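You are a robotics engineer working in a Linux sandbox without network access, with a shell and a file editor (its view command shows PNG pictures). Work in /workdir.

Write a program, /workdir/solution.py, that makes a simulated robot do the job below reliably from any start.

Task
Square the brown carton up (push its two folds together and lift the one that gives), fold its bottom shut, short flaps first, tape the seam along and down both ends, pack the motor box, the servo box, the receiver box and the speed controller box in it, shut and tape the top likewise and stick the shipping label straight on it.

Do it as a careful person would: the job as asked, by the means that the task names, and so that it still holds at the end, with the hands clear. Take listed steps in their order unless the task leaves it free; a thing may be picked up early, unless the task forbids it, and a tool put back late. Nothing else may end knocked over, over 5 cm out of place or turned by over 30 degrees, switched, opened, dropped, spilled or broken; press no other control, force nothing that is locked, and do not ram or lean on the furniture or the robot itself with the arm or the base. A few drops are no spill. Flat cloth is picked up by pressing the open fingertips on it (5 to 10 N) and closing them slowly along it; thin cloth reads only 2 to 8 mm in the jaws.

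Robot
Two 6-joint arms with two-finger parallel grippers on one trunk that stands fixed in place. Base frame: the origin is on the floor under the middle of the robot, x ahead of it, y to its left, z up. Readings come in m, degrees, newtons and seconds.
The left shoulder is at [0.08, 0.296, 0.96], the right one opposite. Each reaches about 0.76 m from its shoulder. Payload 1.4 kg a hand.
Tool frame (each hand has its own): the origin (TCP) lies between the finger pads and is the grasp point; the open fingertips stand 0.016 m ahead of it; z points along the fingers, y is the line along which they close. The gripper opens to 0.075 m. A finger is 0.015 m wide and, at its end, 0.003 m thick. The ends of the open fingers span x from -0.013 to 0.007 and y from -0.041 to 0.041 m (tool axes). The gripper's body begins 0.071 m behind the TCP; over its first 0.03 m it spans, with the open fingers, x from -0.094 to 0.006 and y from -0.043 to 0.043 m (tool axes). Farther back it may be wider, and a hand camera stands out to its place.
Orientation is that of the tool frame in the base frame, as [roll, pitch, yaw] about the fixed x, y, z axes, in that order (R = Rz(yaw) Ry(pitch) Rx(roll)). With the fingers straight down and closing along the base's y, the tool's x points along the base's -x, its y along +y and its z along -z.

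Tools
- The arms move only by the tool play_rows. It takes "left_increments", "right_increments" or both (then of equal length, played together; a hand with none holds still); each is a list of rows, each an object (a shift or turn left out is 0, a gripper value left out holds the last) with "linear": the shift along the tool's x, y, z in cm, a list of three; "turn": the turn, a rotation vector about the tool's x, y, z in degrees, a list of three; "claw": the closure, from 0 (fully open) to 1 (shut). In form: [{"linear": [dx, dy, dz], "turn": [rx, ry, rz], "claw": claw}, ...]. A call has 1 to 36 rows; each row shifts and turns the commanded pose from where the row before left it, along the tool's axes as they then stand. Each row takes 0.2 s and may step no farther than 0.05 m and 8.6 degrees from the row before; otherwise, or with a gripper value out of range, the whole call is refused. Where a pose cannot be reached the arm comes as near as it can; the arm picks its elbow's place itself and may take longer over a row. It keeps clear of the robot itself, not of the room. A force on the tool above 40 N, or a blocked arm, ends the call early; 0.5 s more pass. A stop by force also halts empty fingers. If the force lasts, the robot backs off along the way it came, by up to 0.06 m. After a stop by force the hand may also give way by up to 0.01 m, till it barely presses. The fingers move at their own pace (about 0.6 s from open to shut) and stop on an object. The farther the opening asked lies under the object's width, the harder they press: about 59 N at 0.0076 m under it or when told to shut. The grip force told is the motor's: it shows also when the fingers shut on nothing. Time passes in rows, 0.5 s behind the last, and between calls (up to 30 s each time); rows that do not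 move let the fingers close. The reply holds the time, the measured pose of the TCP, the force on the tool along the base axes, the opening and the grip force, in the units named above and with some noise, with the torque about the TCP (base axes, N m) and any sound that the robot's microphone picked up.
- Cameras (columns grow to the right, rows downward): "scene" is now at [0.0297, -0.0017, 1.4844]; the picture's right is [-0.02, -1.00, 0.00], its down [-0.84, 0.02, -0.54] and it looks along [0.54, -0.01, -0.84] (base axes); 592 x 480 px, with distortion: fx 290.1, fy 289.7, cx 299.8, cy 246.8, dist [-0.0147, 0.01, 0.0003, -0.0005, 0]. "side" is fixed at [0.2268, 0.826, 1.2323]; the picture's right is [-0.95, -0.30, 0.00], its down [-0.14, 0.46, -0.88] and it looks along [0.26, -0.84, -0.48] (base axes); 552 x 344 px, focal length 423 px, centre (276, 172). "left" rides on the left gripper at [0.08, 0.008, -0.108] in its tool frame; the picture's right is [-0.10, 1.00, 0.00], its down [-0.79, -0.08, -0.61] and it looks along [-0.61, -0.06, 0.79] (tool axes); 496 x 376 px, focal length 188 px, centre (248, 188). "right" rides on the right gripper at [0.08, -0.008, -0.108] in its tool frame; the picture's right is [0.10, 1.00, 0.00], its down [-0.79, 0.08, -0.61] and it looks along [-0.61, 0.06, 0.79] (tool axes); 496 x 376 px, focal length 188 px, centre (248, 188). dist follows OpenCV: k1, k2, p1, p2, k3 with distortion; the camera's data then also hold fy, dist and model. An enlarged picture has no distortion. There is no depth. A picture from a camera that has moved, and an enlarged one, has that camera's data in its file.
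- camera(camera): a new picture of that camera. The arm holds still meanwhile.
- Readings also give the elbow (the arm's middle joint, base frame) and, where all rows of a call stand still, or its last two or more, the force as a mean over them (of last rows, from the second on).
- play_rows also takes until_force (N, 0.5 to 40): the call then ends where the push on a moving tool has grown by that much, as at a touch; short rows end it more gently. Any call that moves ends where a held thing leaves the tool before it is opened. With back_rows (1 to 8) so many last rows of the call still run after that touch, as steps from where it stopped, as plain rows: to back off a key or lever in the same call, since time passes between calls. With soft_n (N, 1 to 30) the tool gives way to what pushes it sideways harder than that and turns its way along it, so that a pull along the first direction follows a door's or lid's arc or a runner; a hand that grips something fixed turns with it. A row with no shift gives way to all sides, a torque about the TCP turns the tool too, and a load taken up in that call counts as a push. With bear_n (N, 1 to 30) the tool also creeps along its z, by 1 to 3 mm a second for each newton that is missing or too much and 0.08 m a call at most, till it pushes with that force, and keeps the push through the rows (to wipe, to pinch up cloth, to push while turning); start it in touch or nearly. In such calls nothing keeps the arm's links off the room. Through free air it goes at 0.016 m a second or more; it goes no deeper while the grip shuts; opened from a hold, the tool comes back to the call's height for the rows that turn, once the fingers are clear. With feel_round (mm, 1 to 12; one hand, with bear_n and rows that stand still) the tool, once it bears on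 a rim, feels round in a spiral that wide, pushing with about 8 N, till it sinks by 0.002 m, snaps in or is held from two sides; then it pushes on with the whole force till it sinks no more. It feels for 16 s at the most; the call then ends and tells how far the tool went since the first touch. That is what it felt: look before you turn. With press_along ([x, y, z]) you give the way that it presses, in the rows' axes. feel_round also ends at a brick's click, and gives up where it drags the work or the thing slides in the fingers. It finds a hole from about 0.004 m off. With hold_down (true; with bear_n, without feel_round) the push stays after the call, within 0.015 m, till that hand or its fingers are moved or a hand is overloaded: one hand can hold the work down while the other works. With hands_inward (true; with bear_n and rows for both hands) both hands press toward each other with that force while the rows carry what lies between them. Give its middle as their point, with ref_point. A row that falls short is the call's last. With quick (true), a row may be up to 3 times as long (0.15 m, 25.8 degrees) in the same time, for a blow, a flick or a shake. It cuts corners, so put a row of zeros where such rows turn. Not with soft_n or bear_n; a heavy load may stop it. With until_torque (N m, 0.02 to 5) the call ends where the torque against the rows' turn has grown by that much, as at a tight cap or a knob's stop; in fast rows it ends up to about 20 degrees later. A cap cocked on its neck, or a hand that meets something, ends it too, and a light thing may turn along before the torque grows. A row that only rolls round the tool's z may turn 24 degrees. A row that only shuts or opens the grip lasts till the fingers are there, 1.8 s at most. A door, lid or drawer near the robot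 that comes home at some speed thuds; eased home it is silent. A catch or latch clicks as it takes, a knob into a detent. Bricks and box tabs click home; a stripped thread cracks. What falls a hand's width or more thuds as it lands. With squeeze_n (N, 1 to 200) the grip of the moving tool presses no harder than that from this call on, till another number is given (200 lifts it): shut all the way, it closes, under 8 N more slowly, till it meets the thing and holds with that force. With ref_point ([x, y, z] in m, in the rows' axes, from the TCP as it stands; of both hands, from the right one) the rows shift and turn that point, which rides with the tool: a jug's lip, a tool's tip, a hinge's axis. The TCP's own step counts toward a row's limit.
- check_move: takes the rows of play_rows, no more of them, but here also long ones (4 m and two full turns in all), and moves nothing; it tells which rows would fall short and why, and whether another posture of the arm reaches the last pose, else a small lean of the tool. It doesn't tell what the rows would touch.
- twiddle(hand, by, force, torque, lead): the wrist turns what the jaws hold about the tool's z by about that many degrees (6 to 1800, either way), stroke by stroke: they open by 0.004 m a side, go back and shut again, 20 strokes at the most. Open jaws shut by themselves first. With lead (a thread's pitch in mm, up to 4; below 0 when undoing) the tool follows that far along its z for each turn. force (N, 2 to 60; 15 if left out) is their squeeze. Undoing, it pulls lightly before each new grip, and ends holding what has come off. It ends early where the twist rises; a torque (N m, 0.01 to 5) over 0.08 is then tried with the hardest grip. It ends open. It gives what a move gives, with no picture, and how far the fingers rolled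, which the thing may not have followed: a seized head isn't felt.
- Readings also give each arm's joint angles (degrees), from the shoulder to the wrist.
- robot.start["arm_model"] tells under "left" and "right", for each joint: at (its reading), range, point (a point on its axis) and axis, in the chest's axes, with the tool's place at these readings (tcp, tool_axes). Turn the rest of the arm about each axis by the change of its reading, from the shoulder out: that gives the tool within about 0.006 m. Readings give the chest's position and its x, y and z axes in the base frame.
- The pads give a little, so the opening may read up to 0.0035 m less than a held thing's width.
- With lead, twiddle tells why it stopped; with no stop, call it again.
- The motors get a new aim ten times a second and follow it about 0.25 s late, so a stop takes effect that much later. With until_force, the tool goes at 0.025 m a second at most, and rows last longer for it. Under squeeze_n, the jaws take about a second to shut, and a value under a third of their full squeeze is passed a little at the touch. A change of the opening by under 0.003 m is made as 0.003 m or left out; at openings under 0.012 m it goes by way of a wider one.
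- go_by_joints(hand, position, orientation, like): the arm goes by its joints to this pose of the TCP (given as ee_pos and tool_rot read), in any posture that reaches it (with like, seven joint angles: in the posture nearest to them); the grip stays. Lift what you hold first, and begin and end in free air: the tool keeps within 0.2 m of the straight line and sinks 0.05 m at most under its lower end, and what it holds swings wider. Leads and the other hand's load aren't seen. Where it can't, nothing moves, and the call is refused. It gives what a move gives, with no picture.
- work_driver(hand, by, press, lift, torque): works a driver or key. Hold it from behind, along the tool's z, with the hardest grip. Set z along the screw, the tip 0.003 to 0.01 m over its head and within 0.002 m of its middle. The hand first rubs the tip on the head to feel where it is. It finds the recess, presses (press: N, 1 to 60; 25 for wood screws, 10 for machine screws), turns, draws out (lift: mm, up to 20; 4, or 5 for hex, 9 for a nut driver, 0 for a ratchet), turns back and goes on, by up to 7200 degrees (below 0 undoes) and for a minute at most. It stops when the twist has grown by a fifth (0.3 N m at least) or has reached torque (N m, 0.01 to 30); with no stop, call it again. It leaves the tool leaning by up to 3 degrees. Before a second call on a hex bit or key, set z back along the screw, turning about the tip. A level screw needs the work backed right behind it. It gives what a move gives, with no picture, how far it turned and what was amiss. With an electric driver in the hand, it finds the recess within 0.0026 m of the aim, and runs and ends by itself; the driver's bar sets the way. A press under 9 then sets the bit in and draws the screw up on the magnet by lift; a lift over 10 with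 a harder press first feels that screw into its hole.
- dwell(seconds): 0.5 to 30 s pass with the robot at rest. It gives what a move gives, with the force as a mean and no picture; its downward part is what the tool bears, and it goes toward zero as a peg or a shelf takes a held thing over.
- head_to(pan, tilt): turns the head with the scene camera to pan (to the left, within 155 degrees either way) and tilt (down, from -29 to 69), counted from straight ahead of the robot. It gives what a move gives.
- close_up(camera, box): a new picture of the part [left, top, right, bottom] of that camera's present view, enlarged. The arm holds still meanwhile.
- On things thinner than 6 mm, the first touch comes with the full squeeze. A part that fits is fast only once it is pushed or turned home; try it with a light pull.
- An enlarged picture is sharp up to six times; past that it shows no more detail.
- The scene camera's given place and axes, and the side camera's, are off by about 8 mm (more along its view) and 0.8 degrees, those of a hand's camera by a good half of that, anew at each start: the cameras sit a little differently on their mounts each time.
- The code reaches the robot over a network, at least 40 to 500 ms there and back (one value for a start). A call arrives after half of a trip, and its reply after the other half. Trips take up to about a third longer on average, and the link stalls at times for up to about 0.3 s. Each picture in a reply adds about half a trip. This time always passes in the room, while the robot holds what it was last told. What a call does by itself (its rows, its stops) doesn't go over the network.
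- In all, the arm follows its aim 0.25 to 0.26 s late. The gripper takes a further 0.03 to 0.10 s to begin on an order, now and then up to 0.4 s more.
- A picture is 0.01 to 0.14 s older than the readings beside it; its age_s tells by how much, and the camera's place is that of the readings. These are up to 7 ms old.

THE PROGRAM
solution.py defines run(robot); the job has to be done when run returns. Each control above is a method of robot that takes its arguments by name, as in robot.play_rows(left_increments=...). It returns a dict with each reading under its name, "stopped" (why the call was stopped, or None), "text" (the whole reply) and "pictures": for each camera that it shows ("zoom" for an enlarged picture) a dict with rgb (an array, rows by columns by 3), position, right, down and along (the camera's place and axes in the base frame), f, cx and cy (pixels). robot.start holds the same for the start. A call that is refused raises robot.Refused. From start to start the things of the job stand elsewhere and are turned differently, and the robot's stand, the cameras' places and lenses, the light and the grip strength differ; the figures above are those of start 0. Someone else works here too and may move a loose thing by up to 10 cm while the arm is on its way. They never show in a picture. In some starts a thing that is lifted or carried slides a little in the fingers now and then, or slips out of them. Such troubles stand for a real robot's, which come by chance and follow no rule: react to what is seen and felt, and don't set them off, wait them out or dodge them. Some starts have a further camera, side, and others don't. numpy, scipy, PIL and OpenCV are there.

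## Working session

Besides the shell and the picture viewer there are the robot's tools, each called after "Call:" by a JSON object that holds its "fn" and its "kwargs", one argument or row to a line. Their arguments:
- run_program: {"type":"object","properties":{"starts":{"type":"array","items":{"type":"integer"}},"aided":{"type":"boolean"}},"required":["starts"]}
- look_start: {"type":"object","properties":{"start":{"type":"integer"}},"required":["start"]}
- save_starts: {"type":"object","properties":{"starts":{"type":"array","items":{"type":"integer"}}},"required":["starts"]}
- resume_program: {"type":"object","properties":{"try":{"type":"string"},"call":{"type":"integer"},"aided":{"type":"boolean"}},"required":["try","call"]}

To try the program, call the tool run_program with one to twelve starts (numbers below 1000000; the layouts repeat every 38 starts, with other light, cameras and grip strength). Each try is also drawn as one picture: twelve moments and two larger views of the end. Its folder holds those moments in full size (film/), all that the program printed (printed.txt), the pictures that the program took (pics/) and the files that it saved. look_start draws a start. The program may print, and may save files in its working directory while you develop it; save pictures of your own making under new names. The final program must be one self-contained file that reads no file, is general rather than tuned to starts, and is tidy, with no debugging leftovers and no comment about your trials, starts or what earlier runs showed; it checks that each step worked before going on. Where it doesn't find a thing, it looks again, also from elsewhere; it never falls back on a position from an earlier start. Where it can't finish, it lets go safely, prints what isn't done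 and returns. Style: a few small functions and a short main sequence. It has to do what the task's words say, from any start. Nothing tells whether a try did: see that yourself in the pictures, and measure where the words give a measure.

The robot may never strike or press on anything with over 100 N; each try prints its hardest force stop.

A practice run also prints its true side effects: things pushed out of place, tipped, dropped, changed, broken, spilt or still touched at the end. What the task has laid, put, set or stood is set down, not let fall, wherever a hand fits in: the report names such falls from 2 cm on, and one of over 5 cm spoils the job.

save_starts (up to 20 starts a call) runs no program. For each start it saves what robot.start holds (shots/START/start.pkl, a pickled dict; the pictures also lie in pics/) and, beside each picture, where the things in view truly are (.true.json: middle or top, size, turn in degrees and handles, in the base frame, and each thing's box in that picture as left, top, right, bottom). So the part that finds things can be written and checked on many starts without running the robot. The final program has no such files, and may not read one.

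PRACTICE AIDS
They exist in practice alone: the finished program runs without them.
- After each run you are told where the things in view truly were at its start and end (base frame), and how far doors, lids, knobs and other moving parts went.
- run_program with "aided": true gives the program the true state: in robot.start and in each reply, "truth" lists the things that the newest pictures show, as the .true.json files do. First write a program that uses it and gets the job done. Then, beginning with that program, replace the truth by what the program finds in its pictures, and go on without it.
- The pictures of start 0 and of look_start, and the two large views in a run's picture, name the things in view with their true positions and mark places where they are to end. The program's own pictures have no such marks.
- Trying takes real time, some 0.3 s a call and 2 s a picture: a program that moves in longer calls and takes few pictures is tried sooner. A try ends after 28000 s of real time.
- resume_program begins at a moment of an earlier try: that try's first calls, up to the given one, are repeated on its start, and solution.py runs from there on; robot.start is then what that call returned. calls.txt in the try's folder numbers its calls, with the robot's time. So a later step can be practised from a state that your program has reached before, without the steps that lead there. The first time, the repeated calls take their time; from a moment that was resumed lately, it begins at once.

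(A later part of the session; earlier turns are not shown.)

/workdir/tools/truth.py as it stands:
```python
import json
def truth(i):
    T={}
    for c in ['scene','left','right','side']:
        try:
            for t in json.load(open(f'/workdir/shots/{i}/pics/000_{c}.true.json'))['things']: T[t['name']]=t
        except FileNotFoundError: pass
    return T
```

```bash
cd /workdir && cat src/look.py src/boxes.py
```

```text
def panel_block(panel):
    middle, u, v = panel
    return middle, np.column_stack([unit(u), unit(v), unit(np.cross(u, v))]), vec(np.linalg.norm(u), np.linalg.norm(v), 0.002)


def note(rig, name, found):
    """Remembers where a thing is, and the blocks that the arms must keep out of."""
    rig.seen[name] = found
    if name == "tape gun":
        rig.things[name] = [(found[0] + found[1] @ middle, found[1], half) for middle, half in GUN_BLOCKS]
    elif name == "label":
        rig.things["feeder"] = [(found[0] + found[1] @ vec(0.015, 0, -0.037), found[1], vec(0.073, 0.06, 0.039))]
    else:
        rig.things[name] = [found]
    return found


def park(rig, hands=HANDS):
    for hand in hands:
        if np.abs(joints_for(hand, *rig.pose(hand)) - AWAY).max() > 8:
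            rig.travel(hand, pose_at(hand, AWAY))


def table_views(rig):
    park(rig)
    return [rig.picture("scene", vec(0.5, y, TABLE), 0.34) for y in (-0.22, 0.1, 0.45)]


def other_views(rig):
    """Pictures of the whole table, from the head and then from each hand."""
    yield from table_views(rig)
    for hand, y in itertools.product(HANDS, (0.35, 0.1)):
        rig.travel(hand, (vec(0.3, y * SIDE[hand], 1.02), rot(Y, -20) @ DOWN))
        pic = rig.picture(hand)
        park(rig)
        yield pic


def find(rig, name, pictures=None):
    """Looks for the gun, the label or a box: in the pictures given or where it was last, and then elsewhere."""
    spot = {"tape gun": spot_gun, "label": spot_label}.get(name, lambda pic: spot_box(pic, name))
    if pictures is None:
        pictures = [rig.picture("scene", rig.things.get(name, [rig.seen[name]])[0][0], 0.24 if name == "tape gun" else 0.16)]
    for pic in itertools.chain(pictures, other_views(rig)):
        found = spot(pic)
        if found is not None:
            return note(rig, name, found)
    raise Trouble("the %s is not to be seen" % name)


def note_carton(rig, x, roll):
    rig.carton, rig.roll = x, roll
    rig.things["carton"] = [panel_block(panel) for panel in carton_panels(x, roll)]


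def fit_carton(rig, reach, turn, free=(), rolls=None):
    """The carton's values and roll as the head camera shows it now, near those expected, and how well they are borne out."""
    place = vec(*rig.carton[:2], TABLE + 0.05)
    edges = Edges(rig.picture("scene", place, 0.26 + reach / 2), place)
    starts = [rig.carton.copy() for _ in range(4 if free else 1)]
    for (index, values), k in itertools.product(free, (1, 2, 3)):
        starts[k][index] = values[(len(values) - 1) * (k - 1) * 2 // 5]
    fits = [(*edges.fit(lambda x: carton_panels(x, roll), starts, reach, turn, free), roll) for roll in rolls or [rig.roll]]
    x, _, share, roll = max(fits, key=lambda f: f[1])
    return x, roll, share


def find_carton(rig, free=(), rolls=None):
    """Looks at the carton with the arms out of the way. free: index and trial values of its shear or flaps."""
    park(rig)
    for reach, turn, enough in ((0.04, 15, 0.075), (0.15, 50, 0.04)):
        x, roll, share = fit_carton(rig, reach, turn, free, rolls)
        if share > enough:
            note_carton(rig, x, roll)
            return x
    raise Trouble("the carton does not stand as it should")


def follow_carton(rig, reach, free=()):
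    """Looks at the carton past the arms, and tells how far it has shifted."""
    before = rig.carton
    x, roll, share = fit_carton(rig, reach, 10, free)
    if share > 0.05:
        note_carton(rig, x, roll)
    return np.linalg.norm(rig.carton[:2] - before[:2])


def survey(rig):
    pictures = table_views(rig)
    rig.edges, card = spot_table(rig.picture("scene", vec(0.5, 0.1, TABLE), 0.8))
    for name in ("tape gun", "label", *BOXES):
        find(rig, name, pictures)
    middle = vec(0.47, 0.1, TABLE)
    note_carton(rig, Edges(pictures[1], middle).fit(lambda x: carton_panels(x, 0), [np.r_[middle[:2], 90, 2, np.zeros(8)]], 0.17, 180)[0], 0)
    rig.things["card"] = [card]
    rig.things.pop("unknown", None)


def fingertip_misfit(pic, pose, gap, pixels):
    """In millimetres."""
    tips = pose[0] + ((FINGER[:4].mean(axis=0) + gap / 2 * Y) * [(1, -1, 1), (1, 1, 1)]) @ pose[1].T
    return ((project(pic, tips) - pixels) * 1000 * pixel_size(pic, pose[0])).ravel()


def show_fingers(rig, hand):
    """Shows the open fingers to the head camera in many postures, and sets the hand's own camera by them."""
    sightings = []
    for posture in SHOWN:
        rig.travel(hand, pose_at(hand, vec(*posture)), opening=OPEN)
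        pose, gap = rig.pose(hand), rig.gap(hand)
        pic = rig.picture("scene", pose[0], 0.11)
        pixels = spot_fingertips(pic, pose, gap, 36)
        if pixels is not None:
            sightings.append((hand, rig.posture(hand, rig.read(hand)), pic, gap, pixels))
        if not rig.mount[hand].any():
            own = rig.picture(hand, pose[0] + pose[1] @ TIP, 0.065)
            pixels = spot_fingertips(own, pose, gap, 14)
            if pixels is not None:
                rig.mount[hand] = least_squares(lambda e: np.r_[fingertip_misfit(remounted(own, e, pose, pose), pose, gap, pixels) / 0.3,
                                                                e / CAMERA_DOUBT * 2], np.zeros(6)).x
    park(rig, [hand])
    if len(sightings) < 7:
        raise Trouble("the %s fingers are not to be seen" % hand)
    return sightings


def adjust(rig, sightings, touches):
    """Fits the head camera's place and the arms' errors to the fingertips seen and the table felt."""
    def misfit(x):
        error = dict(zip(HANDS, x[6:].reshape(2, 9)))
        seen = [fingertip_misfit(remounted(pic, x[:6]), true_pose(hand, q, error[hand]), *rest) for hand, q, pic, *rest in sightings]
        felt = [1000 * (lowest(true_pose(hand, q, error[hand])) - height) for hand, q, height in touches]
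        usual = [1000 * (true_pose(hand, q + sag(hand, q), error[hand])[0] - pose_at(hand, q)[0]) - USUAL_SHIFT for hand in HANDS for q in [USUAL]]
        return np.r_[np.ravel(seen) / 0.6, np.ravel(felt) / 0.6, np.ravel(usual) / 2.5, x / np.r_[CAMERA_DOUBT, ARM_DOUBT, ARM_DOUBT]]
    x = least_squares(misfit, np.zeros(24), method="lm").x
    x = least_squares(misfit, x, loss="soft_l1", f_scale=2, max_nfev=8).x
    rig.mount["scene"], rig.error = x[:6], dict(zip(HANDS, x[6:].reshape(2, 9)))


def lowest(pose):
    """The height of the lowest corner of the shut fingertips."""
    return pose[0][2] + (np.vstack([FINGER[:4], FINGER[:4] * (1, -1, 1)]) @ pose[1][2]).min()


def table_spots(rig, wish, edge=0.04):
    """Places on the table, the nearest to a wish first."""
    front, right, left = rig.edges
    spots = np.array(list(itertools.product(np.arange(front + edge, 0.66, 0.015), np.arange(right + edge, left - edge, 0.015), [TABLE])))
    return spots[np.argsort(np.linalg.norm(spots[:, :2] - wish[:2], axis=1))]


def feel_down(rig, hand, pose, first):
    """Lowers the hand in small steps from so far over a pose till it bears on something. Tells how far the arm has given."""
    rig.move({hand: [up(pose, first)]})
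    idle = rig.force(hand)[2]
    for height in np.arange(first - 0.0025, -0.026, -0.0025):
        if rig.reply["stopped"]:
            break
        rig.move({hand: [up(pose, height)]})
        if rig.force(hand)[2] > idle + 8:
            return 0.0012 * (rig.force(hand)[2] - idle) * np.sum((pose[0][:2] - (0.06, 0.3 * SIDE[hand])) ** 2)
    raise Trouble("the table is not to be felt")


def touch_table(rig, hand, wish):
    """Sets the shut fingertips lightly on a free spot of the table. Tells the posture and the height that it stands for."""
    for spot in table_spots(rig, wish):
        pose = at(spot, rot(Z, heading(spot - vec(0.06, 0.3 * SIDE[hand], 0))) @ rot(Y, -120 * max(wish[0] - 0.4, 0)) @ DOWN)
        if rig.ease(hand, [pose, up(pose, 0.05)], 0, ["table"]) > 0.03:
            rig.travel(hand, up(pose, 0.05), opening=0)
            give = feel_down(rig, hand, pose, 0.018)
            touch = hand, rig.posture(hand, rig.read(hand)), TABLE - give
            rig.move({hand: [up(pose, 0.05)]})
            return [touch]
    return []


def calibrate(rig):
    rig.reply = rig.robot.head_to(pan=10, tilt=55)
    rig.things["unknown"] = UNKNOWN
    park(rig)
    rig.view = rig.picture("scene")
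    sightings = [sighting for hand in HANDS for sighting in show_fingers(rig, hand)]
    adjust(rig, sightings, [])
    survey(rig)
    touches = []
    for hand in HANDS:
        touches += touch_table(rig, hand, vec(0.3, 0.33 * SIDE[hand])) + touch_table(rig, hand, vec(0.58, 0.15 * SIDE[hand]))
        park(rig, [hand])
    adjust(rig, sightings, touches)
    survey(rig)


def back_off(rig):
    """Takes both hands away from whatever they touch."""
    for hand in HANDS:
        p, R = rig.pose(hand)
        ways = [(p + d, R) for d in (0.05 * unit(Z - R[:, 2]), 0.04 * Z, -0.04 * R[:, 2])]
        if rig.room(hand)(rig.joints(hand, (p, R)))[0] < 0.02:
            rig.move({hand: [max(ways, key=lambda pose: rig.ease(hand, [pose]))]}, step=0.015)


def persist(rig, done, act, what, tries=4):
    """Acts till a thing is seen to be done."""
    for attempt in range(tries + 1):
        if done():
            return
        try:
            if attempt < tries:
                act()
        except Trouble as trouble:
            print("once more, since", trouble)
            let_go(rig)
    raise Trouble(what)


def let_go(rig):
    for hand in HANDS:
        if len(rig.load[hand]) and rig.gap(hand) > 0.005:
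            p, R = rig.pose(hand)
            rig.move({hand: [(p - Z * max(rig.balls(hand)[0, -len(rig.load[hand]):] @ (0, 0, 1, -1) - TABLE, key=lambda h: -h), R)]}, step=0.01, until_force=10)
            rig.grip(hand, min(rig.gap(hand) + 0.02, OPEN))
        rig.load[hand], rig.weight[hand] = (), (0.0, TIP)
    back_off(rig)


def must(rig, ways, **options):
    if not rig.move(ways, **options):
        raise Trouble("a hand was stopped")


def box_grip(block, lean, along=0.0, tilt=0.0):
    middle, axes, half = block
    return at(middle + (half[2] - 0.015) * Z + along * axes[:, 0], axes @ rot(X, tilt) @ rot(Y, -lean) @ DOWN)


def box_balls(block):
    middle, axes, half = block
    return np.column_stack([middle + np.vstack([CUBE, CUBE * (0, 1, 1)]) * (half - 0.01) @ axes.T, np.full(16, 0.012)])


def grip_ease(rig, hand, name, block, *way):
    pose = box_grip(block, *way)
    return rig.ease(hand, [up(pose, 0.002), up(pose, 0.03), up(pose, 0.07)], 2 * block[2][1] + 0.02, [name, OTHER[hand]])


def best_grip(rig, hand, name, block, ways=None):
    """The easiest way (heading, lean, offset, tilt) for a hand to take a box, or None. A box taken askew turns in the jaws."""
    middle, axes, half = block
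    skews = [0] if ways else [0, -14, 14, -28, 28]
    ways = ways or [(lean, along, tilt) for tilt in (0, -10, 10, -20, 20) for along in (0, 0.02 - half[0]) for lean in (0, 10, 20, 30, 40, 45, 50)]
    best, found = -9, None
    for way, skew, turn in itertools.product(ways, skews, (0, 180)):
        cost = way[0] / 400 - 10 * way[1] + abs(way[2]) / 40 + abs(skew) / 50
        if 1 - cost > best:
            room = grip_ease(rig, hand, name, (middle, axes @ rot(Z, turn + skew), half), *way)
            if room > 0.001 and min(room / 0.007, 1) - cost > best:
                best, found = min(room / 0.007, 1) - cost, (heading(axes[:, 0]) + turn + skew, *way)
    return found


def take_box(rig, hand, name, yaw, *way):
    """Picks a box up, after a last look with the hand's own camera."""
    middle, axes, half = rig.seen[name]
    rig.travel(hand, up(box_grip((middle, rot(Z, yaw), half), *way), 0.07), opening=min(2 * half[1] + 0.024, OPEN))
    found = spot_box(rig.picture(hand, middle, 0.12), name, middle[2] - half[2])
    if found is None or np.linalg.norm(found[0] - middle) > 0.015:
        raise Trouble("the %s has been moved" % name)
    block = vec(*found[0][:2], middle[2]), rot(Z, yaw + wrap(heading(found[1][:, 0]) - heading(axes[:, 0]), 90)), half
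    pose = box_grip(block, *way)
    must(rig, {hand: [up(pose, 0.04)]})
    rig.settle({hand: up(pose, 0.04)})
    must(rig, {hand: [up(rig.aim(hand), -0.04)]}, step=0.012)
    rig.grip(hand, 0)
    rig.things.pop(name, None)
    held = box_grip(block, *way[:2])
    rig.load[hand] = np.column_stack([(box_balls(block)[:, :3] - held[0]) @ held[1], box_balls(block)[:, 3]])
    if abs(rig.gap(hand) - 2 * half[1]) > 0.009:
        raise Trouble("the %s is not in the fingers" % name)
    must(rig, {hand: [up(pose, 0.06)]}, step=0.02)


def release_box(rig, hand):
    rig.grip(hand, rig.gap(hand) + 0.011)
    rig.load[hand] = ()


def free_spots(rig, hand, name, wish, suits):
    """Blocks where the hand can set a box down with room round it, and the lean that it needs, the nearest to a wish first."""
    half = rig.seen[name][2]
    others = [block for other, parts in rig.things.items() if other not in (name, "table") for block in parts]
    for spot in table_spots(rig, wish, 0.035):
        if clearance(np.r_[spot + 0.02 * Z, half[1]][None], others) > 0.02:
            pan = heading(spot - vec(0.06, 0.3 * SIDE[hand], 0))
            for turn in (0, -30, 30, -60, 60):
                block = spot + half[2] * Z, rot(Z, pan + turn), half
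                if clearance(box_balls(block), others) > 0.02 and suits(block):
                    yield block


def shift_box(rig, name, wishes):
    """Moves a box on the table. wishes: a hand, where it would best put the box, and a test of the place, in the order preferred."""
    for hand, wish, suits in wishes:
        grip = best_grip(rig, hand, name, rig.seen[name])
        for block in free_spots(rig, hand, name, wish, suits) if grip else ():
            if grip_ease(rig, hand, name, block, *grip[1:3]) > 0.001:
                park(rig, [OTHER[hand]])
                take_box(rig, hand, name, *grip)
                pose = box_grip(block, *grip[1:3])
                rig.travel(hand, up(pose, 0.05))
                must(rig, {hand: [pose]}, step=0.012)
                release_box(rig, hand)
                rig.move({hand: [up(pose, 0.07)]}, step=0.025)
                return note(rig, name, block)


def station(rig):
    """Where the carton stands while it is shut and taped."""
    return vec(max(0.405, rig.edges[0] + 0.085), 0.03)


def squaring_room(rig, x, but=()):
    """The room that the flat carton, with a hand at each fold, has at a place."""
    tips = min(rig.ease(hand, [pose], 0, ["table", "carton", OTHER[hand], *but]) for hand, pose in fold_tips(x, 0.02).items())
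    fixed = rig.things["feeder"] + rig.things["tape gun"] + rig.things["card"]
    return min(tips, clearance(np.column_stack([flat_rim(x), np.zeros(len(flat_rim(x)))]), fixed))


def flat_goal(rig):
    """The values of the flat carton at the nearest place where it can be squared."""
    near = max(0.355, rig.edges[0] + 0.075)
    goals = [np.r_[x, y, 90, rig.carton[3:]] for x in np.arange(near, max(near, 0.42) + 0.001, 0.01) for y in np.arange(-0.04, 0.09, 0.01)]
    return max(goals, key=lambda x: min(squaring_room(rig, x, BOXES), 0.022) - 0.02 * np.linalg.norm(x[:2] - rig.carton[:2]))


def flat_rim(x):
    grid = np.array(list(itertools.product(np.linspace(-0.18, 0.18, 10), np.linspace(-0.127, 0.127, 8), [0])))
    return vec(x[0], x[1], TABLE + 0.004) + grid @ rot(Z, x[2]).T


def work_space(rig):
    """Blocks that the carton and the hands need on the table."""
    goal = flat_goal(rig)
    way = [rig.carton + (goal - rig.carton) * t for t in np.linspace(0.25, 1, 4)]
    blocks = [(vec(*x[:2], TABLE), rot(Z, x[2]), vec(0.19, 0.135, 0.1)) for x in way]
    blocks.append((vec(goal[0] + 0.02, goal[1] - 0.2, TABLE), LEVEL, vec(0.085, 0.085, 0.1)))
    return blocks + [(vec(*station(rig), TABLE), rot(Z, t), vec(0.175, 0.075, 0.1)) for t in (0, 45, 90, 135)]


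def clear_table(rig):
    """Moves the boxes that are in the way, or that only the left hand reaches, to the right."""
    def in_reach(block, name, ways=None):
        return best_grip(rig, "right", name, block, ways or [(lean, 0.0, 0) for lean in (10, 30, 50)])

    def aside(block):
        return clearance(box_balls(block), space) > 0

    def astray():
        park(rig)
        blocks = {name: find(rig, name) for name in BOXES}
        return [name for name, block in blocks.items() if not aside(block) or not best_grip(rig, "right", name, block)]

    def shift():
        for name in astray():
            if shift_box(rig, name, [("right", vec(0.36, -0.34), lambda block: aside(block) and in_reach(block, name)),
                                     ("left", vec(0.45, -0.2), lambda block: in_reach(block, name))]):
                return
    space = work_space(rig)
    persist(rig, lambda: not astray(), shift, "there is no room for the carton", 9)
```

```bash
cd /workdir && cat src/fold.py
```

```text
def stance(rig, height=TABLE):
    """The carton's middle at a height, the direction of its seam and the level direction to the right of that."""
    s = rot(Z, rig.carton[2]) @ X
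    return vec(*rig.carton[:2], height), s, np.cross(s, Z)


def expect(rig, place=None, yaw=None, roll=None, angles={}):
    """Notes how the carton should stand after a move. angles: new values of shear and flaps by their index."""
    x = rig.carton.copy()
    x[:2], x[2] = x[:2] if place is None else place[:2], x[2] if yaw is None else yaw
    x[list(angles)] = list(angles.values())
    note_carton(rig, x, rig.roll if roll is None else roll)


def come_to_carton(rig, poses, openings={}):
    """Takes both hands to poses near the carton, and makes sure that it is still there."""
    for hand in ("right", "left"):
        rig.travel(hand, poses[hand], opening=openings.get(hand, 0))
    before = rig.carton
    if follow_carton(rig, 0.11) > 0.012:
        raise Trouble("the carton has been moved")
    note_carton(rig, before, rig.roll)


def drag_flat(rig, goal):
    """Slides the flat carton toward a goal under two fingertips, as upright as the reach allows, lest they dig in."""
    start = rig.carton

    def tip(hand, part, height=0.0, force=0 * Z):
        x = start + part * (goal - start)
        place = vec(*x[:2], TABLE + 0.009 + height) + rot(Z, x[2] - start[2]) @ spots[hand]
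        return loaded(hand, at(place, leaning(180 - splay * SIDE[hand], tilt, 0)), force)
    found = []
    for (splay, tilt), near, shift, turn in itertools.product(((0, 10), (0, 20), (20, 30), (45, 38)), (0, 0.03, 0.06), (0, -0.04, 0.04), (0, -20, 20)):
        spots = {hand: vec(-near, shift, 0) + 0.085 * SIDE[hand] * rot(Z, turn) @ Y for hand in HANDS}
        if (np.abs(np.array(list(spots.values())) @ rot(Z, start[2]))[:, :2] < (0.16, 0.11)).all():
            room = 0.012
            for part in (0, 0.35, 0.7, 1):
                balls = [rig.balls(hand, rig.joints(hand, tip(hand, part)), 0) for hand in HANDS]
                room = min(room, clearance(balls[0], [], balls[1][0])[0] / 2, *[rig.ease(hand, [tip(hand, part)], 0, ["table", "carton", OTHER[hand]]) for hand in HANDS])
                found += [(room + 0.01 * part - tilt / 9000 - near / 90, spots, splay, tilt, part)] * (part > 0)
    _, spots, splay, tilt, part = max(found, key=lambda f: f[0])
    come_to_carton(rig, {hand: tip(hand, 0, 0.04) for hand in HANDS})
    pull = {hand: 3 * unit(tip(hand, part)[0] - tip(hand, 0)[0]) - 8 * Z for hand in HANDS}
    ways = {hand: [tip(hand, 0, 0.008), tip(hand, 0, 0, -8 * Z), *[tip(hand, t * part, 0, pull[hand]) for t in np.linspace(0.1, 1, 7)],
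                   tip(hand, part, 0, -4 * Z), tip(hand, part, 0.04)] for hand in HANDS}
    end = start + part * (goal - start)
    expect(rig, end, end[2])
    must(rig, ways, step=0.012)


def lay_straight(rig):
    def straight():
        x = find_carton(rig)
        return np.abs(x[:2] - goal[:2]).max() < 0.025 and abs(x[2] - 90) < 8 and squaring_room(rig, x) > 0.006
    goal = flat_goal(rig)
    persist(rig, straight, lambda: drag_flat(rig, goal), "the flat carton does not come to lie straight", 6)


def fold_tips(x, off, height=0.0):
    """Poses of the shut fingertips so far outside the flat carton's two folds."""
    axes = rot(Z, x[2] - 90)
    return {hand: at(vec(*x[:2], TABLE + 0.0018 + height) + SIDE[hand] * (0.18 + off) * axes[:, 1], axes @ rot(X, tilt) @ DOWN)
            for hand, tilt in (("left", -40), ("right", 45))}


def push_folds(rig, higher):
    """Pushes the two folds together, lifts the right one, and leads it on past square so that the creases take a set."""
    middle, s, n = stance(rig)
    level = rot(Z, rig.carton[2] - 90) @ DOWN
    off = {"left": 0.007, "right": 0.02}
    come_to_carton(rig, {hand: fold_tips(rig.carton, off[hand], 0.035)[hand] for hand in HANDS})
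    must(rig, {hand: [fold_tips(rig.carton, off[hand], height)[hand] for height in (0.008, -0.004)] for hand in HANDS}, step=0.005)
    floor = {hand: rig.tip(hand)[2] + 0.00013 * rig.force(hand)[2] for hand in HANDS}
    anchor = vec(*rig.tip("left")[:2], floor["left"])

    def left(force):
        return loaded("left", at(anchor, rot(n, -40) @ level), -force * unit(0.6 * s + Z))

    def right(angle, tilt, lift, force, beyond=0.0):
        place = anchor - (0.21 + 0.15 * cosd(angle) + beyond) * s + (0.15 * sind(angle) + floor["right"] - floor["left"] + lift) * Z
        return loaded("right", at(place, rot(n, tilt) @ level), force)
    ways = {"left": [left(8)] * 2, "right": [right(0, 45, higher, 0 * Z, 0.027), right(0, 45, higher, 0 * Z)]}
    for angle, push, tilt, lift in ((2, 8, 45, 0), (2, 16, 48, 0.015), (5, 20, 52, 0.025), (15, 17, 55, 0.02), (30, 11, 55, 0.015), (45, 7, 55, 0.015),
                                    (60, 5, 55, 0.01), (75, 4, 50, 0.005), (90, 4, 45, 0), (100, 4, 40, -0.003)):
        ways["left"].append(left(6 + 0.5 * push))
        ways["right"].append(right(angle, tilt, lift + higher - 0.0052, push * unit((0.21 + 0.15 * cosd(angle)) * s - (0.15 * sind(angle) + lift) * Z)))
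    expect(rig, middle + 0.07 * s, angles={3: 85})
    must(rig, ways, step=0.008)
    must(rig, {"right": [right(100, 35, 0.002, 3 * s - 8 * Z, 0.006)]}, step=0.004)
    must(rig, {"left": [at(anchor + 0.02 * s + 0.03 * Z, rot(n, -40) @ level), at(anchor + 0.06 * s + 0.1 * Z, rot(n, -30) @ level)]})
    park(rig, ["left"])
    must(rig, {"right": [right(angle, 35, 0.002, 3 * s - 8 * Z, 0.006) for angle in (110, 120, 130, 142)]}, step=0.008)
    rig.reply = rig.robot.dwell(seconds=15)
    must(rig, {"right": [right(angle, 35, 0.005, -8 * Z, 0.006) for angle in range(140, 79, -10)] + [right(80, 35, 0.04, 0 * Z, 0.02)]}, step=0.012)


def rack(rig, last):
    """Leads the upper wall over to an angle under one fingertip, holds it there and lets it come back."""
    middle, s, _ = stance(rig)
    first = rig.carton[3]

    def top(angle, height=0.0, force=0 * Z):
        place = middle + (0.075 * cosd(first) - 0.06 - 0.15 * cosd(angle)) * s + (0.15 * sind(angle) + 0.007 + height) * Z
        return loaded("right", at(place, rot(-np.cross(Z, s), 20) @ rot(Z, rig.carton[2] - 90) @ DOWN), force)
    rig.travel("right", top(first, 0.04), opening=0)
    must(rig, {"right": [top(angle, 0, 2 * np.sign(last - first) * s - 8 * Z) for angle in np.linspace(first, last, 9)]}, step=0.008)
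    rig.reply = rig.robot.dwell(seconds=15)
    must(rig, {"right": [top(angle, 0.002, -8 * Z) for angle in np.linspace(last, 88, 8)] + [top(88, 0.04)]}, step=0.01)


def square_up(rig):
    heights, angles = iter((0.0045, 0.003, 0.0055, 0.004, 0.002)), iter(range(146, 170, 5))

    def act():
        if rig.carton[3] < 60:
            push_folds(rig, next(heights))
        else:
            rack(rig, next(angles))
    persist(rig, lambda: find_carton(rig, [(3, np.arange(2, 110, 2))])[3] > 83, act, "the carton does not square up", 5)


def wall_tip(hand, place, yaw, off=0.0, force=0.0):
    out = SIDE[hand] * rot(Z, yaw) @ X
    return loaded(hand, at(place + (0.1126 + off) * out, leaning(105 * SIDE[hand], 45, 20)), -force * out)


def carry(rig, way, goal, roll):
    """Takes the carton by its end walls between two fingertips, on which it can turn, and leads them through places and yaws."""
    come_to_carton(rig, {hand: up(wall_tip(hand, *way[0], 0.03), 0.02) for hand in HANDS})
    must(rig, {hand: [wall_tip(hand, *way[0], 0.012), wall_tip(hand, *way[0]), wall_tip(hand, *way[0], 0, 15)] for hand in HANDS}, step=0.006)
    expect(rig, goal, way[-1][1], roll)
    must(rig, {hand: [wall_tip(hand, *step, 0, 15) for step in way[1:]] + [wall_tip(hand, *way[-1]), up(wall_tip(hand, *way[-1], 0.025), 0.01)] for hand in HANDS}, step=0.012)


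def slide_way(start, yaw, goal, goal_yaw):
    return [(start + (vec(*goal[:2], start[2]) - start) * t, yaw + (goal_yaw - yaw) * t) for t in np.linspace(0, 1, 7)]


def move_carton(rig, goal, yaw, slack=0.012, twist=4):
    """Slides and turns the standing carton to a place."""
    def there():
        x = find_carton(rig)
        return np.linalg.norm(x[:2] - goal) < slack and abs(x[2] - yaw) < twist

    def act():
        carry(rig, slide_way(stance(rig, HINGE[rig.roll] - 0.025)[0], rig.carton[2], goal, yaw), goal, rig.roll)
    persist(rig, there, act, "the carton does not come to its place")


def tip_over(rig, goal):
    """Rolls the carton a quarter turn away from the robot, over its far edge, and slides it to a place."""
    near, high, depth, tall = {0: (0.037, 0.0935, 0.1265, 0.0785), 90: (0.055, 0.155, 0.0785, 0.1265), 180: (0.035, 0.0865, 0.0525, 0.0785)}[rig.roll]
    middle, s, n = stance(rig, TABLE + high)
    back, foot = near + depth, max(0.33, rig.edges[0] + 0.03)
    way = [(middle - near * n, rig.carton[2])]
    if abs(rig.carton[2] - 90) > 15:
        way = slide_way(*way[0], vec(foot + 0.01, goal[1]), 90)
    (start, yaw), balance = way[-1], np.degrees(np.arctan2(back, high))
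    arc = [vec(foot + high * sind(t) - back * cosd(t), goal[1], TABLE + high * cosd(t) + back * sind(t))
           for t in np.r_[np.linspace(0, balance, 5)[1:], np.linspace(balance, 90, 5)[1:]]]
    way += [(vec(*(start + (arc[3] - start) * t)[:2], p[2]), yaw + (90 - yaw) * t) for t, p in zip(np.linspace(0.25, 1, 4), arc)]
    way += [(p, 90) for p in arc[4:]] + [(arc[-1] - 0.004 * Z, 90), (vec(goal[0] + high - tall, goal[1], arc[-1][2]), 90)]
    carry(rig, way, goal, rig.roll + 90)


def roll_to(rig, roll, goal):
    def there():
        find_carton(rig, rolls=[roll - 90, roll])
        return rig.roll == roll
    persist(rig, there, lambda: tip_over(rig, goal), "the carton does not tip over", 3)


def stand_up(rig):
    roll_to(rig, 90, station(rig))
    move_carton(rig, station(rig), 90, 0.025, 10)


def flap_spot(hinge, inward, angle, radius, off):
    """A place so far along a flap that is folded in by an angle, and so far off its outer face."""
    return hinge + radius * (sind(angle) * inward + cosd(angle) * Z) + off * (sind(angle) * Z - cosd(angle) * inward)


def short_tips(rig, *steps):
    """Poses of both hands' open fingers at the short flaps. steps: angle, lean, radius and distance from the flap."""
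    top, s, _ = stance(rig, HINGE[rig.roll] - 0.0035)
    return {hand: [at(flap_spot(top - 0.105 * inward, inward, angle, radius, off), frame(inward * sind(lean) - Z * cosd(lean), x=-inward))
                   for angle, lean, radius, off in steps] for hand in HANDS for inward in [-SIDE[hand] * s]}


def first_of(ways):
    return {hand: way[0] for hand, way in ways.items()}


def upper_flaps(rig, kind):
    """The indices of the upper pair of long (0) or short (2) flaps among the carton's values."""
    return [(4 if rig.roll == 90 else 8) + kind + k for k in (0, 1)]


def flap_angles(rig, kind, low, high):
    return find_carton(rig, [(k, np.arange(low, high, 3.0)) for k in upper_flaps(rig, kind)])[upper_flaps(rig, kind)]


def expect_flaps(rig, kind, angle):
    expect(rig, angles=dict.fromkeys(upper_flaps(rig, kind), angle))


def fold_short_flaps(rig):
    """Folds both short flaps in, far past level, and holds them there till they stay about level."""
    def act():
        least = rig.carton[upper_flaps(rig, 2)].min()
        under = [(-80, 40, 0.115, 0.01), (-80, 40, 0.075, 0.01), (-70, 40, 0.065, 0.012)] if least < -25 else [(least, 40, 0.066, 0.03)]
        fold = [(angle, 40, 0.058, 0.006) for angle in (-45, -20, 0, 20, 45, 70, 90) if angle > least - 6]
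        over = [(110, 40, 0.058), (125, 36, 0.055)] + ([(150, 28, 0.05), (158, 18, 0.05)] if rig.roll == 90 else [(140, 30, 0.05), (152, 24, 0.05)])
        come_to_carton(rig, first_of(short_tips(rig, *under)), {hand: OPEN for hand in HANDS})
        must(rig, short_tips(rig, *under, *fold[:1]), step=0.02)
        expect_flaps(rig, 2, 86)
        must(rig, short_tips(rig, *fold[1:]), step=0.04)
        must(rig, short_tips(rig, *[(*step, 0.006) for step in over]), step=0.015)
        rig.reply = rig.robot.dwell(seconds=15)
        must(rig, short_tips(rig, *[(*step, 0.012) for step in over[::-1]], (90, 40, 0.058, 0.012), (65, 40, 0.058, 0.012), (30, 40, 0.07, 0.04)), step=0.02)
    persist(rig, lambda: flap_angles(rig, 2, -75, 110).min() > 78, act, "the short flaps do not stay down", 3)


def spread_short_flaps(rig):
    """Bends the short top flaps outward, so that a hand can get in."""
    def act():
        least = rig.carton[10:].max()
        inside = short_tips(rig, (least, 40, 0.058, -0.034))
        come_to_carton(rig, {hand: up(way[0], 0.035) for hand, way in inside.items()}, {hand: OPEN for hand in HANDS})
        steps = [(angle, 40, 0.058, off) for angle, off in ((0, -0.022), (-20, -0.014), (-40, -0.008), (-60, -0.005), (-80, -0.005), (-100, -0.005), (-112, -0.005))]
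        must(rig, {hand: inside[hand] + way for hand, way in short_tips(rig, *[step for step in steps if step[0] < least + 10]).items()}, step=0.015)
        expect_flaps(rig, 2, -62)
        rig.reply = rig.robot.dwell(seconds=3)
        must(rig, short_tips(rig, *[(angle, 40, 0.058, -0.008) for angle in (-100, -80, -60)], (-55, 40, 0.058, -0.04)), step=0.02)
    persist(rig, lambda: flap_angles(rig, 2, -90, 30).max() < -48, act, "the top flaps do not stay open", 3)


def crease_long_flaps(rig):
    """Folds each long flap down while the other hand steadies the carton. They spring back about half way."""
    top, s, n = stance(rig, HINGE[rig.roll])
    lean = rot(Z, -120) @ s
    tools = {"left": frame(n * sind(25) - Z * cosd(25), x=-s), "right": frame(-lean * sind(55) - Z * cosd(55), x=lean)}
    points = {"left": TIP + 0.039 * np.sign(tools["left"][:, 1] @ n) * Y, "right": TIP}

    def tip(hand, angle, radius=0.061, off=0.004, push=0.0, down=0.0):
        inward = SIDE[hand] * n
        return loaded(hand, at(flap_spot(top - 0.0768 * inward, inward, angle, radius, off), tools[hand], points[hand]), push * inward - down * Z, points[hand])
    arc = ((8, 3.5, 0), (24, 5.5, 1), (40, 5, 3), (58, 3, 4.5), (75, 1.5, 6))
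    come_to_carton(rig, {hand: tip(hand, 0, 0.07, 0.038) for hand in HANDS}, {"left": OPEN})
    must(rig, {hand: [tip(hand, 0, radius, 0.02), tip(hand, 0, radius)] for hand, radius in (("left", 0.061), ("right", 0.028))}, step=0.02)
    expect_flaps(rig, 0, 55)
    must(rig, {"left": [tip("left", angle, push=push, down=down) for angle, push, down in arc] + [tip("left", 90, 0.066, down=10)],
               "right": [tip("right", 0, 0.028, push=push) for _, push, _ in arc] + [tip("right", 0, 0.028)]}, step=0.04)
    must(rig, {"right": [tip("right", 0, 0.028, 0.012), tip("right", 0, off=0.012), tip("right", 0)]}, step=0.02)
    must(rig, {"right": [tip("right", angle, push=push, down=down) for angle, push, down in arc] + [tip("right", 90, 0.056, down=7)],
               "left": [tip("left", 90, 0.066, push=push, down=10) for _, push, _ in arc] + [tip("left", 90, 0.066, down=7)]}, step=0.04)
    rig.reply = rig.robot.dwell(seconds=10)
    must(rig, {hand: [up(rig.pose(hand), 0.075)] for hand in HANDS})


def fold_long_flaps(rig):
    move_carton(rig, station(rig), SEAM)
    persist(rig, lambda: flap_angles(rig, 0, -15, 90).min() > 38, lambda: crease_long_flaps(rig), "the long flaps do not fold", 3)
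```

```bash
cd /workdir && cat src/tape.py; cat tools/dry.py; cat tools/dry_extra.py
```

```text
# the grip for taping, with the hand's camera toward the roll
TAPING = rot(Y, -10) @ rot(Z, 180)


def gun_grip(gun, grip=TAPING):
    """The hand's pose on the gun's handle, in a grip given as its turn against the gun."""
    roller, axes = gun
    return roller + axes @ vec(-0.21, 0.033, -0.004), axes @ grip @ DOWN


def in_hand(points, grip=TAPING):
    """Points of the gun in the axes of the hand that holds it."""
    p, R = gun_grip((np.zeros(3), LEVEL), grip)
    return (points - p) @ R


def gun_ease(rig, guns, grip):
    return rig.ease("left", [up(gun_grip(gun, grip), height) for gun in guns for height in (0.01, 0.1)], 0.06, ["tape gun", "right", "table"])


def moving_grip(rig, *guns):
    """The grip with the most room at all these places of the gun."""
    return max([rot(Y, -lean) for lean in range(0, 41, 5)] + [TAPING], key=lambda grip: min(gun_ease(rig, guns, grip), 0.02))


def handle_share(rig, gun):
    """How much of the place where the gun's handle should be is red, to the left hand's camera."""
    middle, half = GUN_BLOCKS[1]
    pic = rig.picture("left")
    handle = covered(pic, project(pic, gun[0] + (middle + CUBE * half * (0.9, 0.7, 0.7)) @ gun[1].T))
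    return (coloured(pic, 0, 16, 0.35) & handle).sum() / max(handle.sum(), 1)


def take_gun(rig, grip):
    park(rig, ["left"])
    gun = find(rig, "tape gun")
    pose = gun_grip(gun, grip)
    rig.travel("left", up(pose, 0.07), opening=0.06)
    if handle_share(rig, gun) < 0.75:
        raise Trouble("the tape gun has been moved")
    must(rig, {"left": [up(pose, 0.04)]})
    rig.settle({"left": up(pose, 0.04)})
    must(rig, {"left": [up(rig.aim("left"), -0.04)]}, step=0.015)
    rig.grip("left", 0)
    del rig.things["tape gun"]
    rig.load["left"] = np.column_stack([in_hand(GUN_BALLS[:, :3], grip), GUN_BALLS[:, 3]])
    if abs(rig.gap("left") - 0.022) > 0.006:
        raise Trouble("the tape gun is not in the fingers")
    rig.weight["left"] = 4.0, in_hand(vec(-0.125, 0.04, 0), grip)
    rig.sent["left"] = rig.read("left")
    must(rig, {"left": [up(pose, 0.1)]}, step=0.02)


def put_gun(rig, gun, grip):
    pose = gun_grip(gun, grip)
    rig.travel("left", up(pose, 0.08))
    must(rig, {"left": [up(pose, 0.01), pose]}, step=0.015)
    rig.weight["left"] = 0.0, TIP
    rig.move({"left": [pose]})
    rig.grip("left", 0.06)
    rig.load["left"] = ()
    note(rig, "tape gun", gun)
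    rig.move({"left": [up(pose, 0.08)]})


def gun_rests(rig):
    """Places for the gun at which the hand can take it either way round, the handiest first."""
    front, _, left = rig.edges
    others = rig.things["feeder"] + rig.things["card"] + [(vec(*station(rig), TABLE), LEVEL, vec(0.3, 0.22, 0.1))]
    others += [block for name in BOXES for block in rig.things.get(name, ())]
    for spot, turn in itertools.product(table_spots(rig, vec(0.36, 0.42), 0.05), (0, -10, 10)):
        axes = rot(Z, heading(spot - vec(0.06, 0.3, 0)) + 85 + turn)
        gun = spot + 0.029 * Z - axes @ vec(-0.21, 0.033, 0), axes
        hub = gun[0] + axes @ HUB_PLACE
        if hub[0] > front + 0.065 and hub[1] < left - 0.09 and clearance(np.column_stack([gun[0] + GUN_BALLS[:, :3] @ axes.T, GUN_BALLS[:, 3]]), others) > 0.015:
            if gun_ease(rig, [gun], TAPING) > 0.02 and gun_ease(rig, [gun, rig.home], moving_grip(rig, gun, rig.home)) > 0.004:
                yield gun


def move_gun(rig, goal, slack):
    def there():
        park(rig)
        roller, axes = find(rig, "tape gun")
        return np.linalg.norm(roller - goal[0] + (axes - goal[1]) @ HUB_PLACE) < slack and np.linalg.norm(turn_of(axes.T @ goal[1])) < 10

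    def act():
        grip = moving_grip(rig, rig.seen["tape gun"], goal)
        take_gun(rig, grip)
        put_gun(rig, goal, grip)
    persist(rig, there, act, "the tape gun does not come to its place")


def ready_gun(rig):
    """Lays the gun across, so that the hand can take it in the turned grip."""
    park(rig)
    rig.home = find(rig, "tape gun")
    rig.rest = next(gun_rests(rig), None)
    if rig.rest is None:
        raise Trouble("there is no room to turn the tape gun")
    move_gun(rig, rig.rest, 0.03)


def return_gun(rig):
    move_gun(rig, rig.home, 0.02)


def hold_flaps(rig):
    """Presses both long flaps down near the far end, under the right hand's open fingers."""
    top, s, _ = stance(rig, HINGE[rig.roll] + 0.007)
    lean = rot(Z, -125) @ s

    def pose(height, force=0.0):
        return loaded("right", at(top + 0.055 * s + height * Z, frame(-Z * cosd(62) - lean * sind(62), x=lean)), -force * Z)
    rig.travel("right", pose(0.085), opening=OPEN)
    expect_flaps(rig, 0, 90)
    must(rig, {"right": [pose(0.055), pose(0.025, 5), pose(0, 15)]}, step=0.02)


def roller_at(rig, along, height, tilt, ahead=0.0, down=0.0, side=0.0):
    """The left hand's aim for the gun's roller at a place by the seam, pushing ahead and down."""
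    top, s, n = stance(rig, HINGE[rig.roll] + 0.002)
    nose = -Z * cosd(tilt) - s * sind(tilt)
    gun = top + along * s + height * Z + side * n, np.column_stack([nose, np.cross(nose, n), -n])
    return loaded("left", gun_grip(gun), ahead * s - down * Z, in_hand(np.zeros(3)))


def roll_tape(rig, legs, side):
    """Leads the roller along legs of way points, steering it back onto the seam after each."""
    for leg in legs:
        must(rig, {"left": [roller_at(rig, *point, side=side) for point in leg]}, step=0.009, turn=5)
        (p, R), (top, _, n) = rig.pose("left"), stance(rig)
        side -= 0.7 * (p + R @ in_hand(np.zeros(3)) - top) @ n
    return side


def clamp(rig, back, height, ahead=0.0, down=0.0):
    """The right hand's aim with one finger on the taped seam and the other behind the near end wall."""
    top, s, n = stance(rig, HINGE[rig.roll] + 0.002)
    R = frame(s * sind(30) - Z * cosd(30), x=n)
    point = TIP + 0.039 * np.sign(R[:, 1] @ s) * Y
    return loaded("right", at(top - (0.0464 + back) * s + height * Z, R, point), ahead * s - down * Z, point)


def run_tape(rig):
    """Lays one strip up the near end, along the seam and down the far end, and cuts it there."""
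    take_gun(rig, TAPING)
    if follow_carton(rig, 0.11) > 0.012:
        put_gun(rig, rig.rest, TAPING)
        raise Trouble("the carton has been moved")
    hold_flaps(rig)
    rig.travel("left", roller_at(rig, -0.15, -0.02, -8))
    side = roll_tape(rig, [[(-0.14, -0.04, -8)], [(-0.116, -0.04, -8, 6)], [(-0.116, -0.002, -8, 6)],
                           [(-0.118, 0, -8), (-0.118, 0.022, -8), (-0.095, 0.022, -6), (-0.095, 0.012, -6, 0, 8)], [(-0.05, 0.012, -2, 0, 8)]], 0.0)
    p, R = rig.pose("right")
    must(rig, {"right": [(p + 0.03 * Z, R), (p + 0.04 * Z + 0.12 * stance(rig)[2], R)]})
    side = roll_tape(rig, [[(0.0, 0.012, 8, 0, 8)], [(0.06, 0.012, 25, 0, 8)]], side)
    follow_carton(rig, 0.03)
    rig.travel("right", clamp(rig, 0.02, 0.03))
    must(rig, {"right": [clamp(rig, 0.01, 0.005), clamp(rig, 0, 0, 0, 10)]}, step=0.01)
    side = roll_tape(rig, [[(0.1, 0.012, 35, 0, 8)], [(0.1, 0.016, 38), (0.135, 0.016, 50), (0.135, -0.008, 60)]], side)
    must(rig, {"right": [clamp(rig, 0, 0, 4, 10)]})
    roll_tape(rig, [[(0.118, -0.008, 60, -6)], [(0.118, -0.06, 60, -6)], [(0.118, -0.06, 45, -6)], [(0.118, -0.06, 35, -6)],
                    [(0.13, -0.06, 35), (0.16, -0.06, 35)]], side)
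    must(rig, {"right": [clamp(rig, 0, 0, 0, 5), clamp(rig, 0.01, 0.03), clamp(rig, 0.03, 0.06)]})
    park(rig, ["right"])
    put_gun(rig, rig.rest, TAPING)


def tape_seam(rig):
    persist(rig, lambda: flap_angles(rig, 0, 30, 100).min() > 83, lambda: run_tape(rig), "the tape does not hold", 3)


def turn_upright(rig):
    roll_to(rig, 180, station(rig) + (0.03, 0))
    roll_to(rig, 270, packing_place(rig))
    move_carton(rig, packing_place(rig), 90)


def packing_place(rig):
    return vec(max(0.38, rig.edges[0] + 0.065), 0.0)


def slot_grip(name):
    """The lean and the offset with which a box is held for its place in the carton."""
    _, where, along = SLOTS[name]
    return 6 + 150 * (where + along), along, 0


def slot_way(rig, name, shift=0.0):
    """The right hand's poses from over the carton down to a box's place in it."""
    floor, s, n = stance(rig, TABLE + 0.0075)
    (lane, where, _), (lean, along, _), half = SLOTS[name], slot_grip(name), rig.seen[name][2]
    poses = []
    for height, out, extra in ((0.19, 1, 18 - lean), (0.12, 1, (18 - lean) / 4), (0.075, 1, 0), (0.048, 0.15, 0), (0.004, 0, 0)):
        axes = rot(Z, rig.carton[2]) @ rot(X, -9 if lane > 0 else 7 * (1 - out)) @ rot(Y, -extra)
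        middle = floor + (half[2] + height) * Z + (lane + out * (0.008 - 0.75 * lane)) * n + (where + shift - out * (where + along - 0.015) * (out == 1 or where > 0)) * s
        poses.append(box_grip((middle, axes, half), lean, along))
    return poses


def in_carton(rig, name):
    """Whether the right hand's camera sees a box of this colour in the carton."""
    floor, s, n = stance(rig, TABLE + 0.02)
    rig.travel("right", slot_way(rig, name)[0])
    pic = rig.picture("right", floor, 0.16)
    inside = covered(pic, project(pic, floor + CUBE * (0.103, 0.073, 0.015) @ np.array([s, n, Z])))
    return (coloured(pic, *BOXES[name][1]) & inside).sum() * pixel_size(pic, floor) ** 2 > 0.0006


def pack_box(rig, name):
    def grip(block):
        return best_grip(rig, "right", name, block, [slot_grip(name)])
    flap_angles(rig, 2, -90, 30)
    for _ in range(2):
        if not grip(find(rig, name)):
            shift_box(rig, name, [("right", vec(0.36, -0.34), grip)])
            park(rig)
    if not grip(rig.seen[name]):
        raise Trouble("the %s cannot be taken" % name)
    take_box(rig, "right", name, *grip(rig.seen[name]))
    way = slot_way(rig, name)
    rig.travel("right", way[0])
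    must(rig, {"right": way[1:-1]}, step=0.015)
    for shift in (0, -0.008, 0.008):
        over, place = slot_way(rig, name, shift)[-2:]
        rig.move({"right": [over]})
        rig.move({"right": [place]}, step=0.01, until_force=14)
        if rig.pose("right")[0][2] < place[0][2] + 0.008:
            break
    release_box(rig, "right")
    rig.move({"right": way[-2::-1]}, step=0.025)


def pack(rig):
    for name in SLOTS:
        persist(rig, lambda: in_carton(rig, name), lambda: pack_box(rig, name), "the %s does not get into the carton" % name)
import sys,time,traceback,glob,pickle,os
sys.path.insert(0,'/workdir/tools')
from truth import truth
exec(''.join(open('/workdir/src/%s.py'%n).read() for n in 'base body see carton rig look boxes fold tape label steps'.split() if os.path.exists('/workdir/src/%s.py'%n)))
np.set_printoptions(precision=3,suppress=True,linewidth=200,legacy='1.25')
class Fake:
    Refused=RuntimeError
    def __init__(s):
        s.P={h:pose_at(h,AWAY) for h in HANDS}; s.g={h:OPEN for h in HANDS}; s.width=0; s.calls=0; s.worst={}; s.start=s.reply()
    def reply(s):
        r=dict(stopped=None,text='',clock=0)
        for h in HANDS: r.update({h+'_ee_pos':s.P[h][0],h+'_tool_rot':Rotation.from_matrix(s.P[h][1]).as_euler('xyz',degrees=True),h+'_contact_force':[0,0,0],h+'_finger_gap':s.g[h]})
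        return r
    def dwell(s,**k): return s.reply()
    def low(s,key,v):
        if v<s.worst.get(key,(9,))[0]: s.worst[key]=(v,[f.name for f in traceback.extract_stack() if f.filename=='<string>' and f.name not in ('<lambda>','must','move','persist','act','<module>')][-2:])
    def play_rows(s,left_increments=None,right_increments=None,**k):
        s.calls+=1; rig=s.rig; Q={}; n=len(left_increments or right_increments)
        for h,rows in (('left',left_increments),('right',right_increments)):
            Q[h]=[]
            for r in rows or [None]*n:
                if r:
                    p,R=s.P[h]; s.P[h]=p+R@vec(*r['linear'])/100,R@Rotation.from_rotvec(r['turn'],degrees=True).as_matrix()
                    if 'claw' in r: s.g[h]=max(OPEN*(1-r['claw']),s.width if h==s.hand else 0) if s.width else OPEN*(1-r['claw'])
                Q[h].append(joints_for(h,*s.P[h]))
        s.width=0; B={h:arm_balls(h,np.array(Q[h]),s.g[h],rig.load[h]) for h in HANDS}
        for h,rows in (('left',left_increments),('right',right_increments)):
            if rows:
                s.low('joint'+h[0],margin(np.array(Q[h]))/1000)
                s.low('fixed',clearance(B[h],FIXED).min())
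                for name,parts in rig.things.items():
                    if name not in ('table','carton',s.target): s.low(name,clearance(B[h],parts).min())
                nl=len(rig.load[h]); s.low('table',clearance(B[h][:,14:B[h].shape[1]-nl],[TABLE_BLOCK]).min())
        s.low('arms',min(clearance(B['left'][i],[],B['right'][i]) for i in range(n)))
        return s.reply()
def world(i):
    T=truth(i); robot=Fake(); rig=robot.rig=Rig(robot); robot.target=None
    pic=pickle.load(open(f'/workdir/shots/{i}/start.pkl','rb'))['pictures']['scene']; E=pickle.load(open('/workdir/v/lay.pkl','rb'))[i]
    rig.edges=E['edges']; rig.things['card']=[E['card']]
    for n in BOXES: note(rig,n,(vec(*E[n][0]),rot(Z,E[n][1]),vec(*BOXES[n][0])))
    note(rig,'label',(vec(*E['label'][0]),rot(Z,wrap(E['label'][1]+90,180))))
    G=rot(Z,E['gun'][1]); note(rig,'tape gun',(vec(*E['gun'][0])+G@vec(0.1415,-0.0505,0),G))
    c,y=E['carton']; note_carton(rig,np.r_[(vec(*c)+0.075*rot(Z,y)@X)[:2],y+180,2,np.zeros(8)],0)
    return rig
Rig.picture=lambda rig,*a: rig
def find(rig,name,pictures=None): return note(rig,name,rig.seen[name])
def fit_carton(rig,*a): return rig.carton,rig.roll,1
def spot_box(rig,name,floor): rig.robot.target=name; return rig.seen[name]
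def handle_share(rig,gun): rig.robot.target='tape gun'; return 1
_grip=Rig.grip
def grip(rig,hand,opening,**k):
    t=rig.robot.target
    if opening==0 and t: rig.robot.hand=hand; rig.robot.width={'tape gun':0.022,'label':0.0001}.get(t) or 2*rig.seen[t][2][1]
    return _grip(rig,hand,opening,**k)
Rig.grip=grip
def in_carton(rig,name): rig.travel('right',slot_way(rig,name)[0]); return name not in rig.things
_shift=shift_box
def shift_box(rig,name,w):
    a=rig.seen[name][0]; r=_shift(rig,name,w); LOG.append(name[:3]+('%s>%s'%((a[:2]*100).round().astype(int),(r[0][:2]*100).round().astype(int)) if r else '!')); return r
if os.path.exists('/workdir/tools/dry_extra.py'): exec(open('/workdir/tools/dry_extra.py').read())
def go(i,last=99):
    global LOG
    LOG=[]; rig=world(i); t0=time.time(); out=[]
    for step in STEPS[1:last]:
        rig.robot.worst={}
        try: step(rig)
        except Exception as e:
            out.append('FAIL %s %r %s'%(step.__name__,e,[f.name for f in traceback.extract_tb(e.__traceback__)][-3:])); break
        finally: out+=['%s:%s %d(%s)'%(step.__name__[:9],k[:6],round(v*1000),'/'.join(w)) for k,(v,w) in rig.robot.worst.items() if v<LIM]
    print(i,'calls',rig.robot.calls,'cpu %d'%(time.time()-t0),*(LOG if VERB else [len(LOG)]),*out,flush=True); return rig
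LIM=float(os.environ.get('LIM',0.001)); VERB=int(os.environ.get('V',0))
if __name__=='__main__':
    import multiprocessing as mp
    def f(i): go(i,int(os.environ.get('LAST',99)))
    with mp.Pool(2) as P: P.map(f,[int(a) for a in sys.argv[1:]] or range(38),1)cat: tools/dry_extra.py: No such file or directory
```

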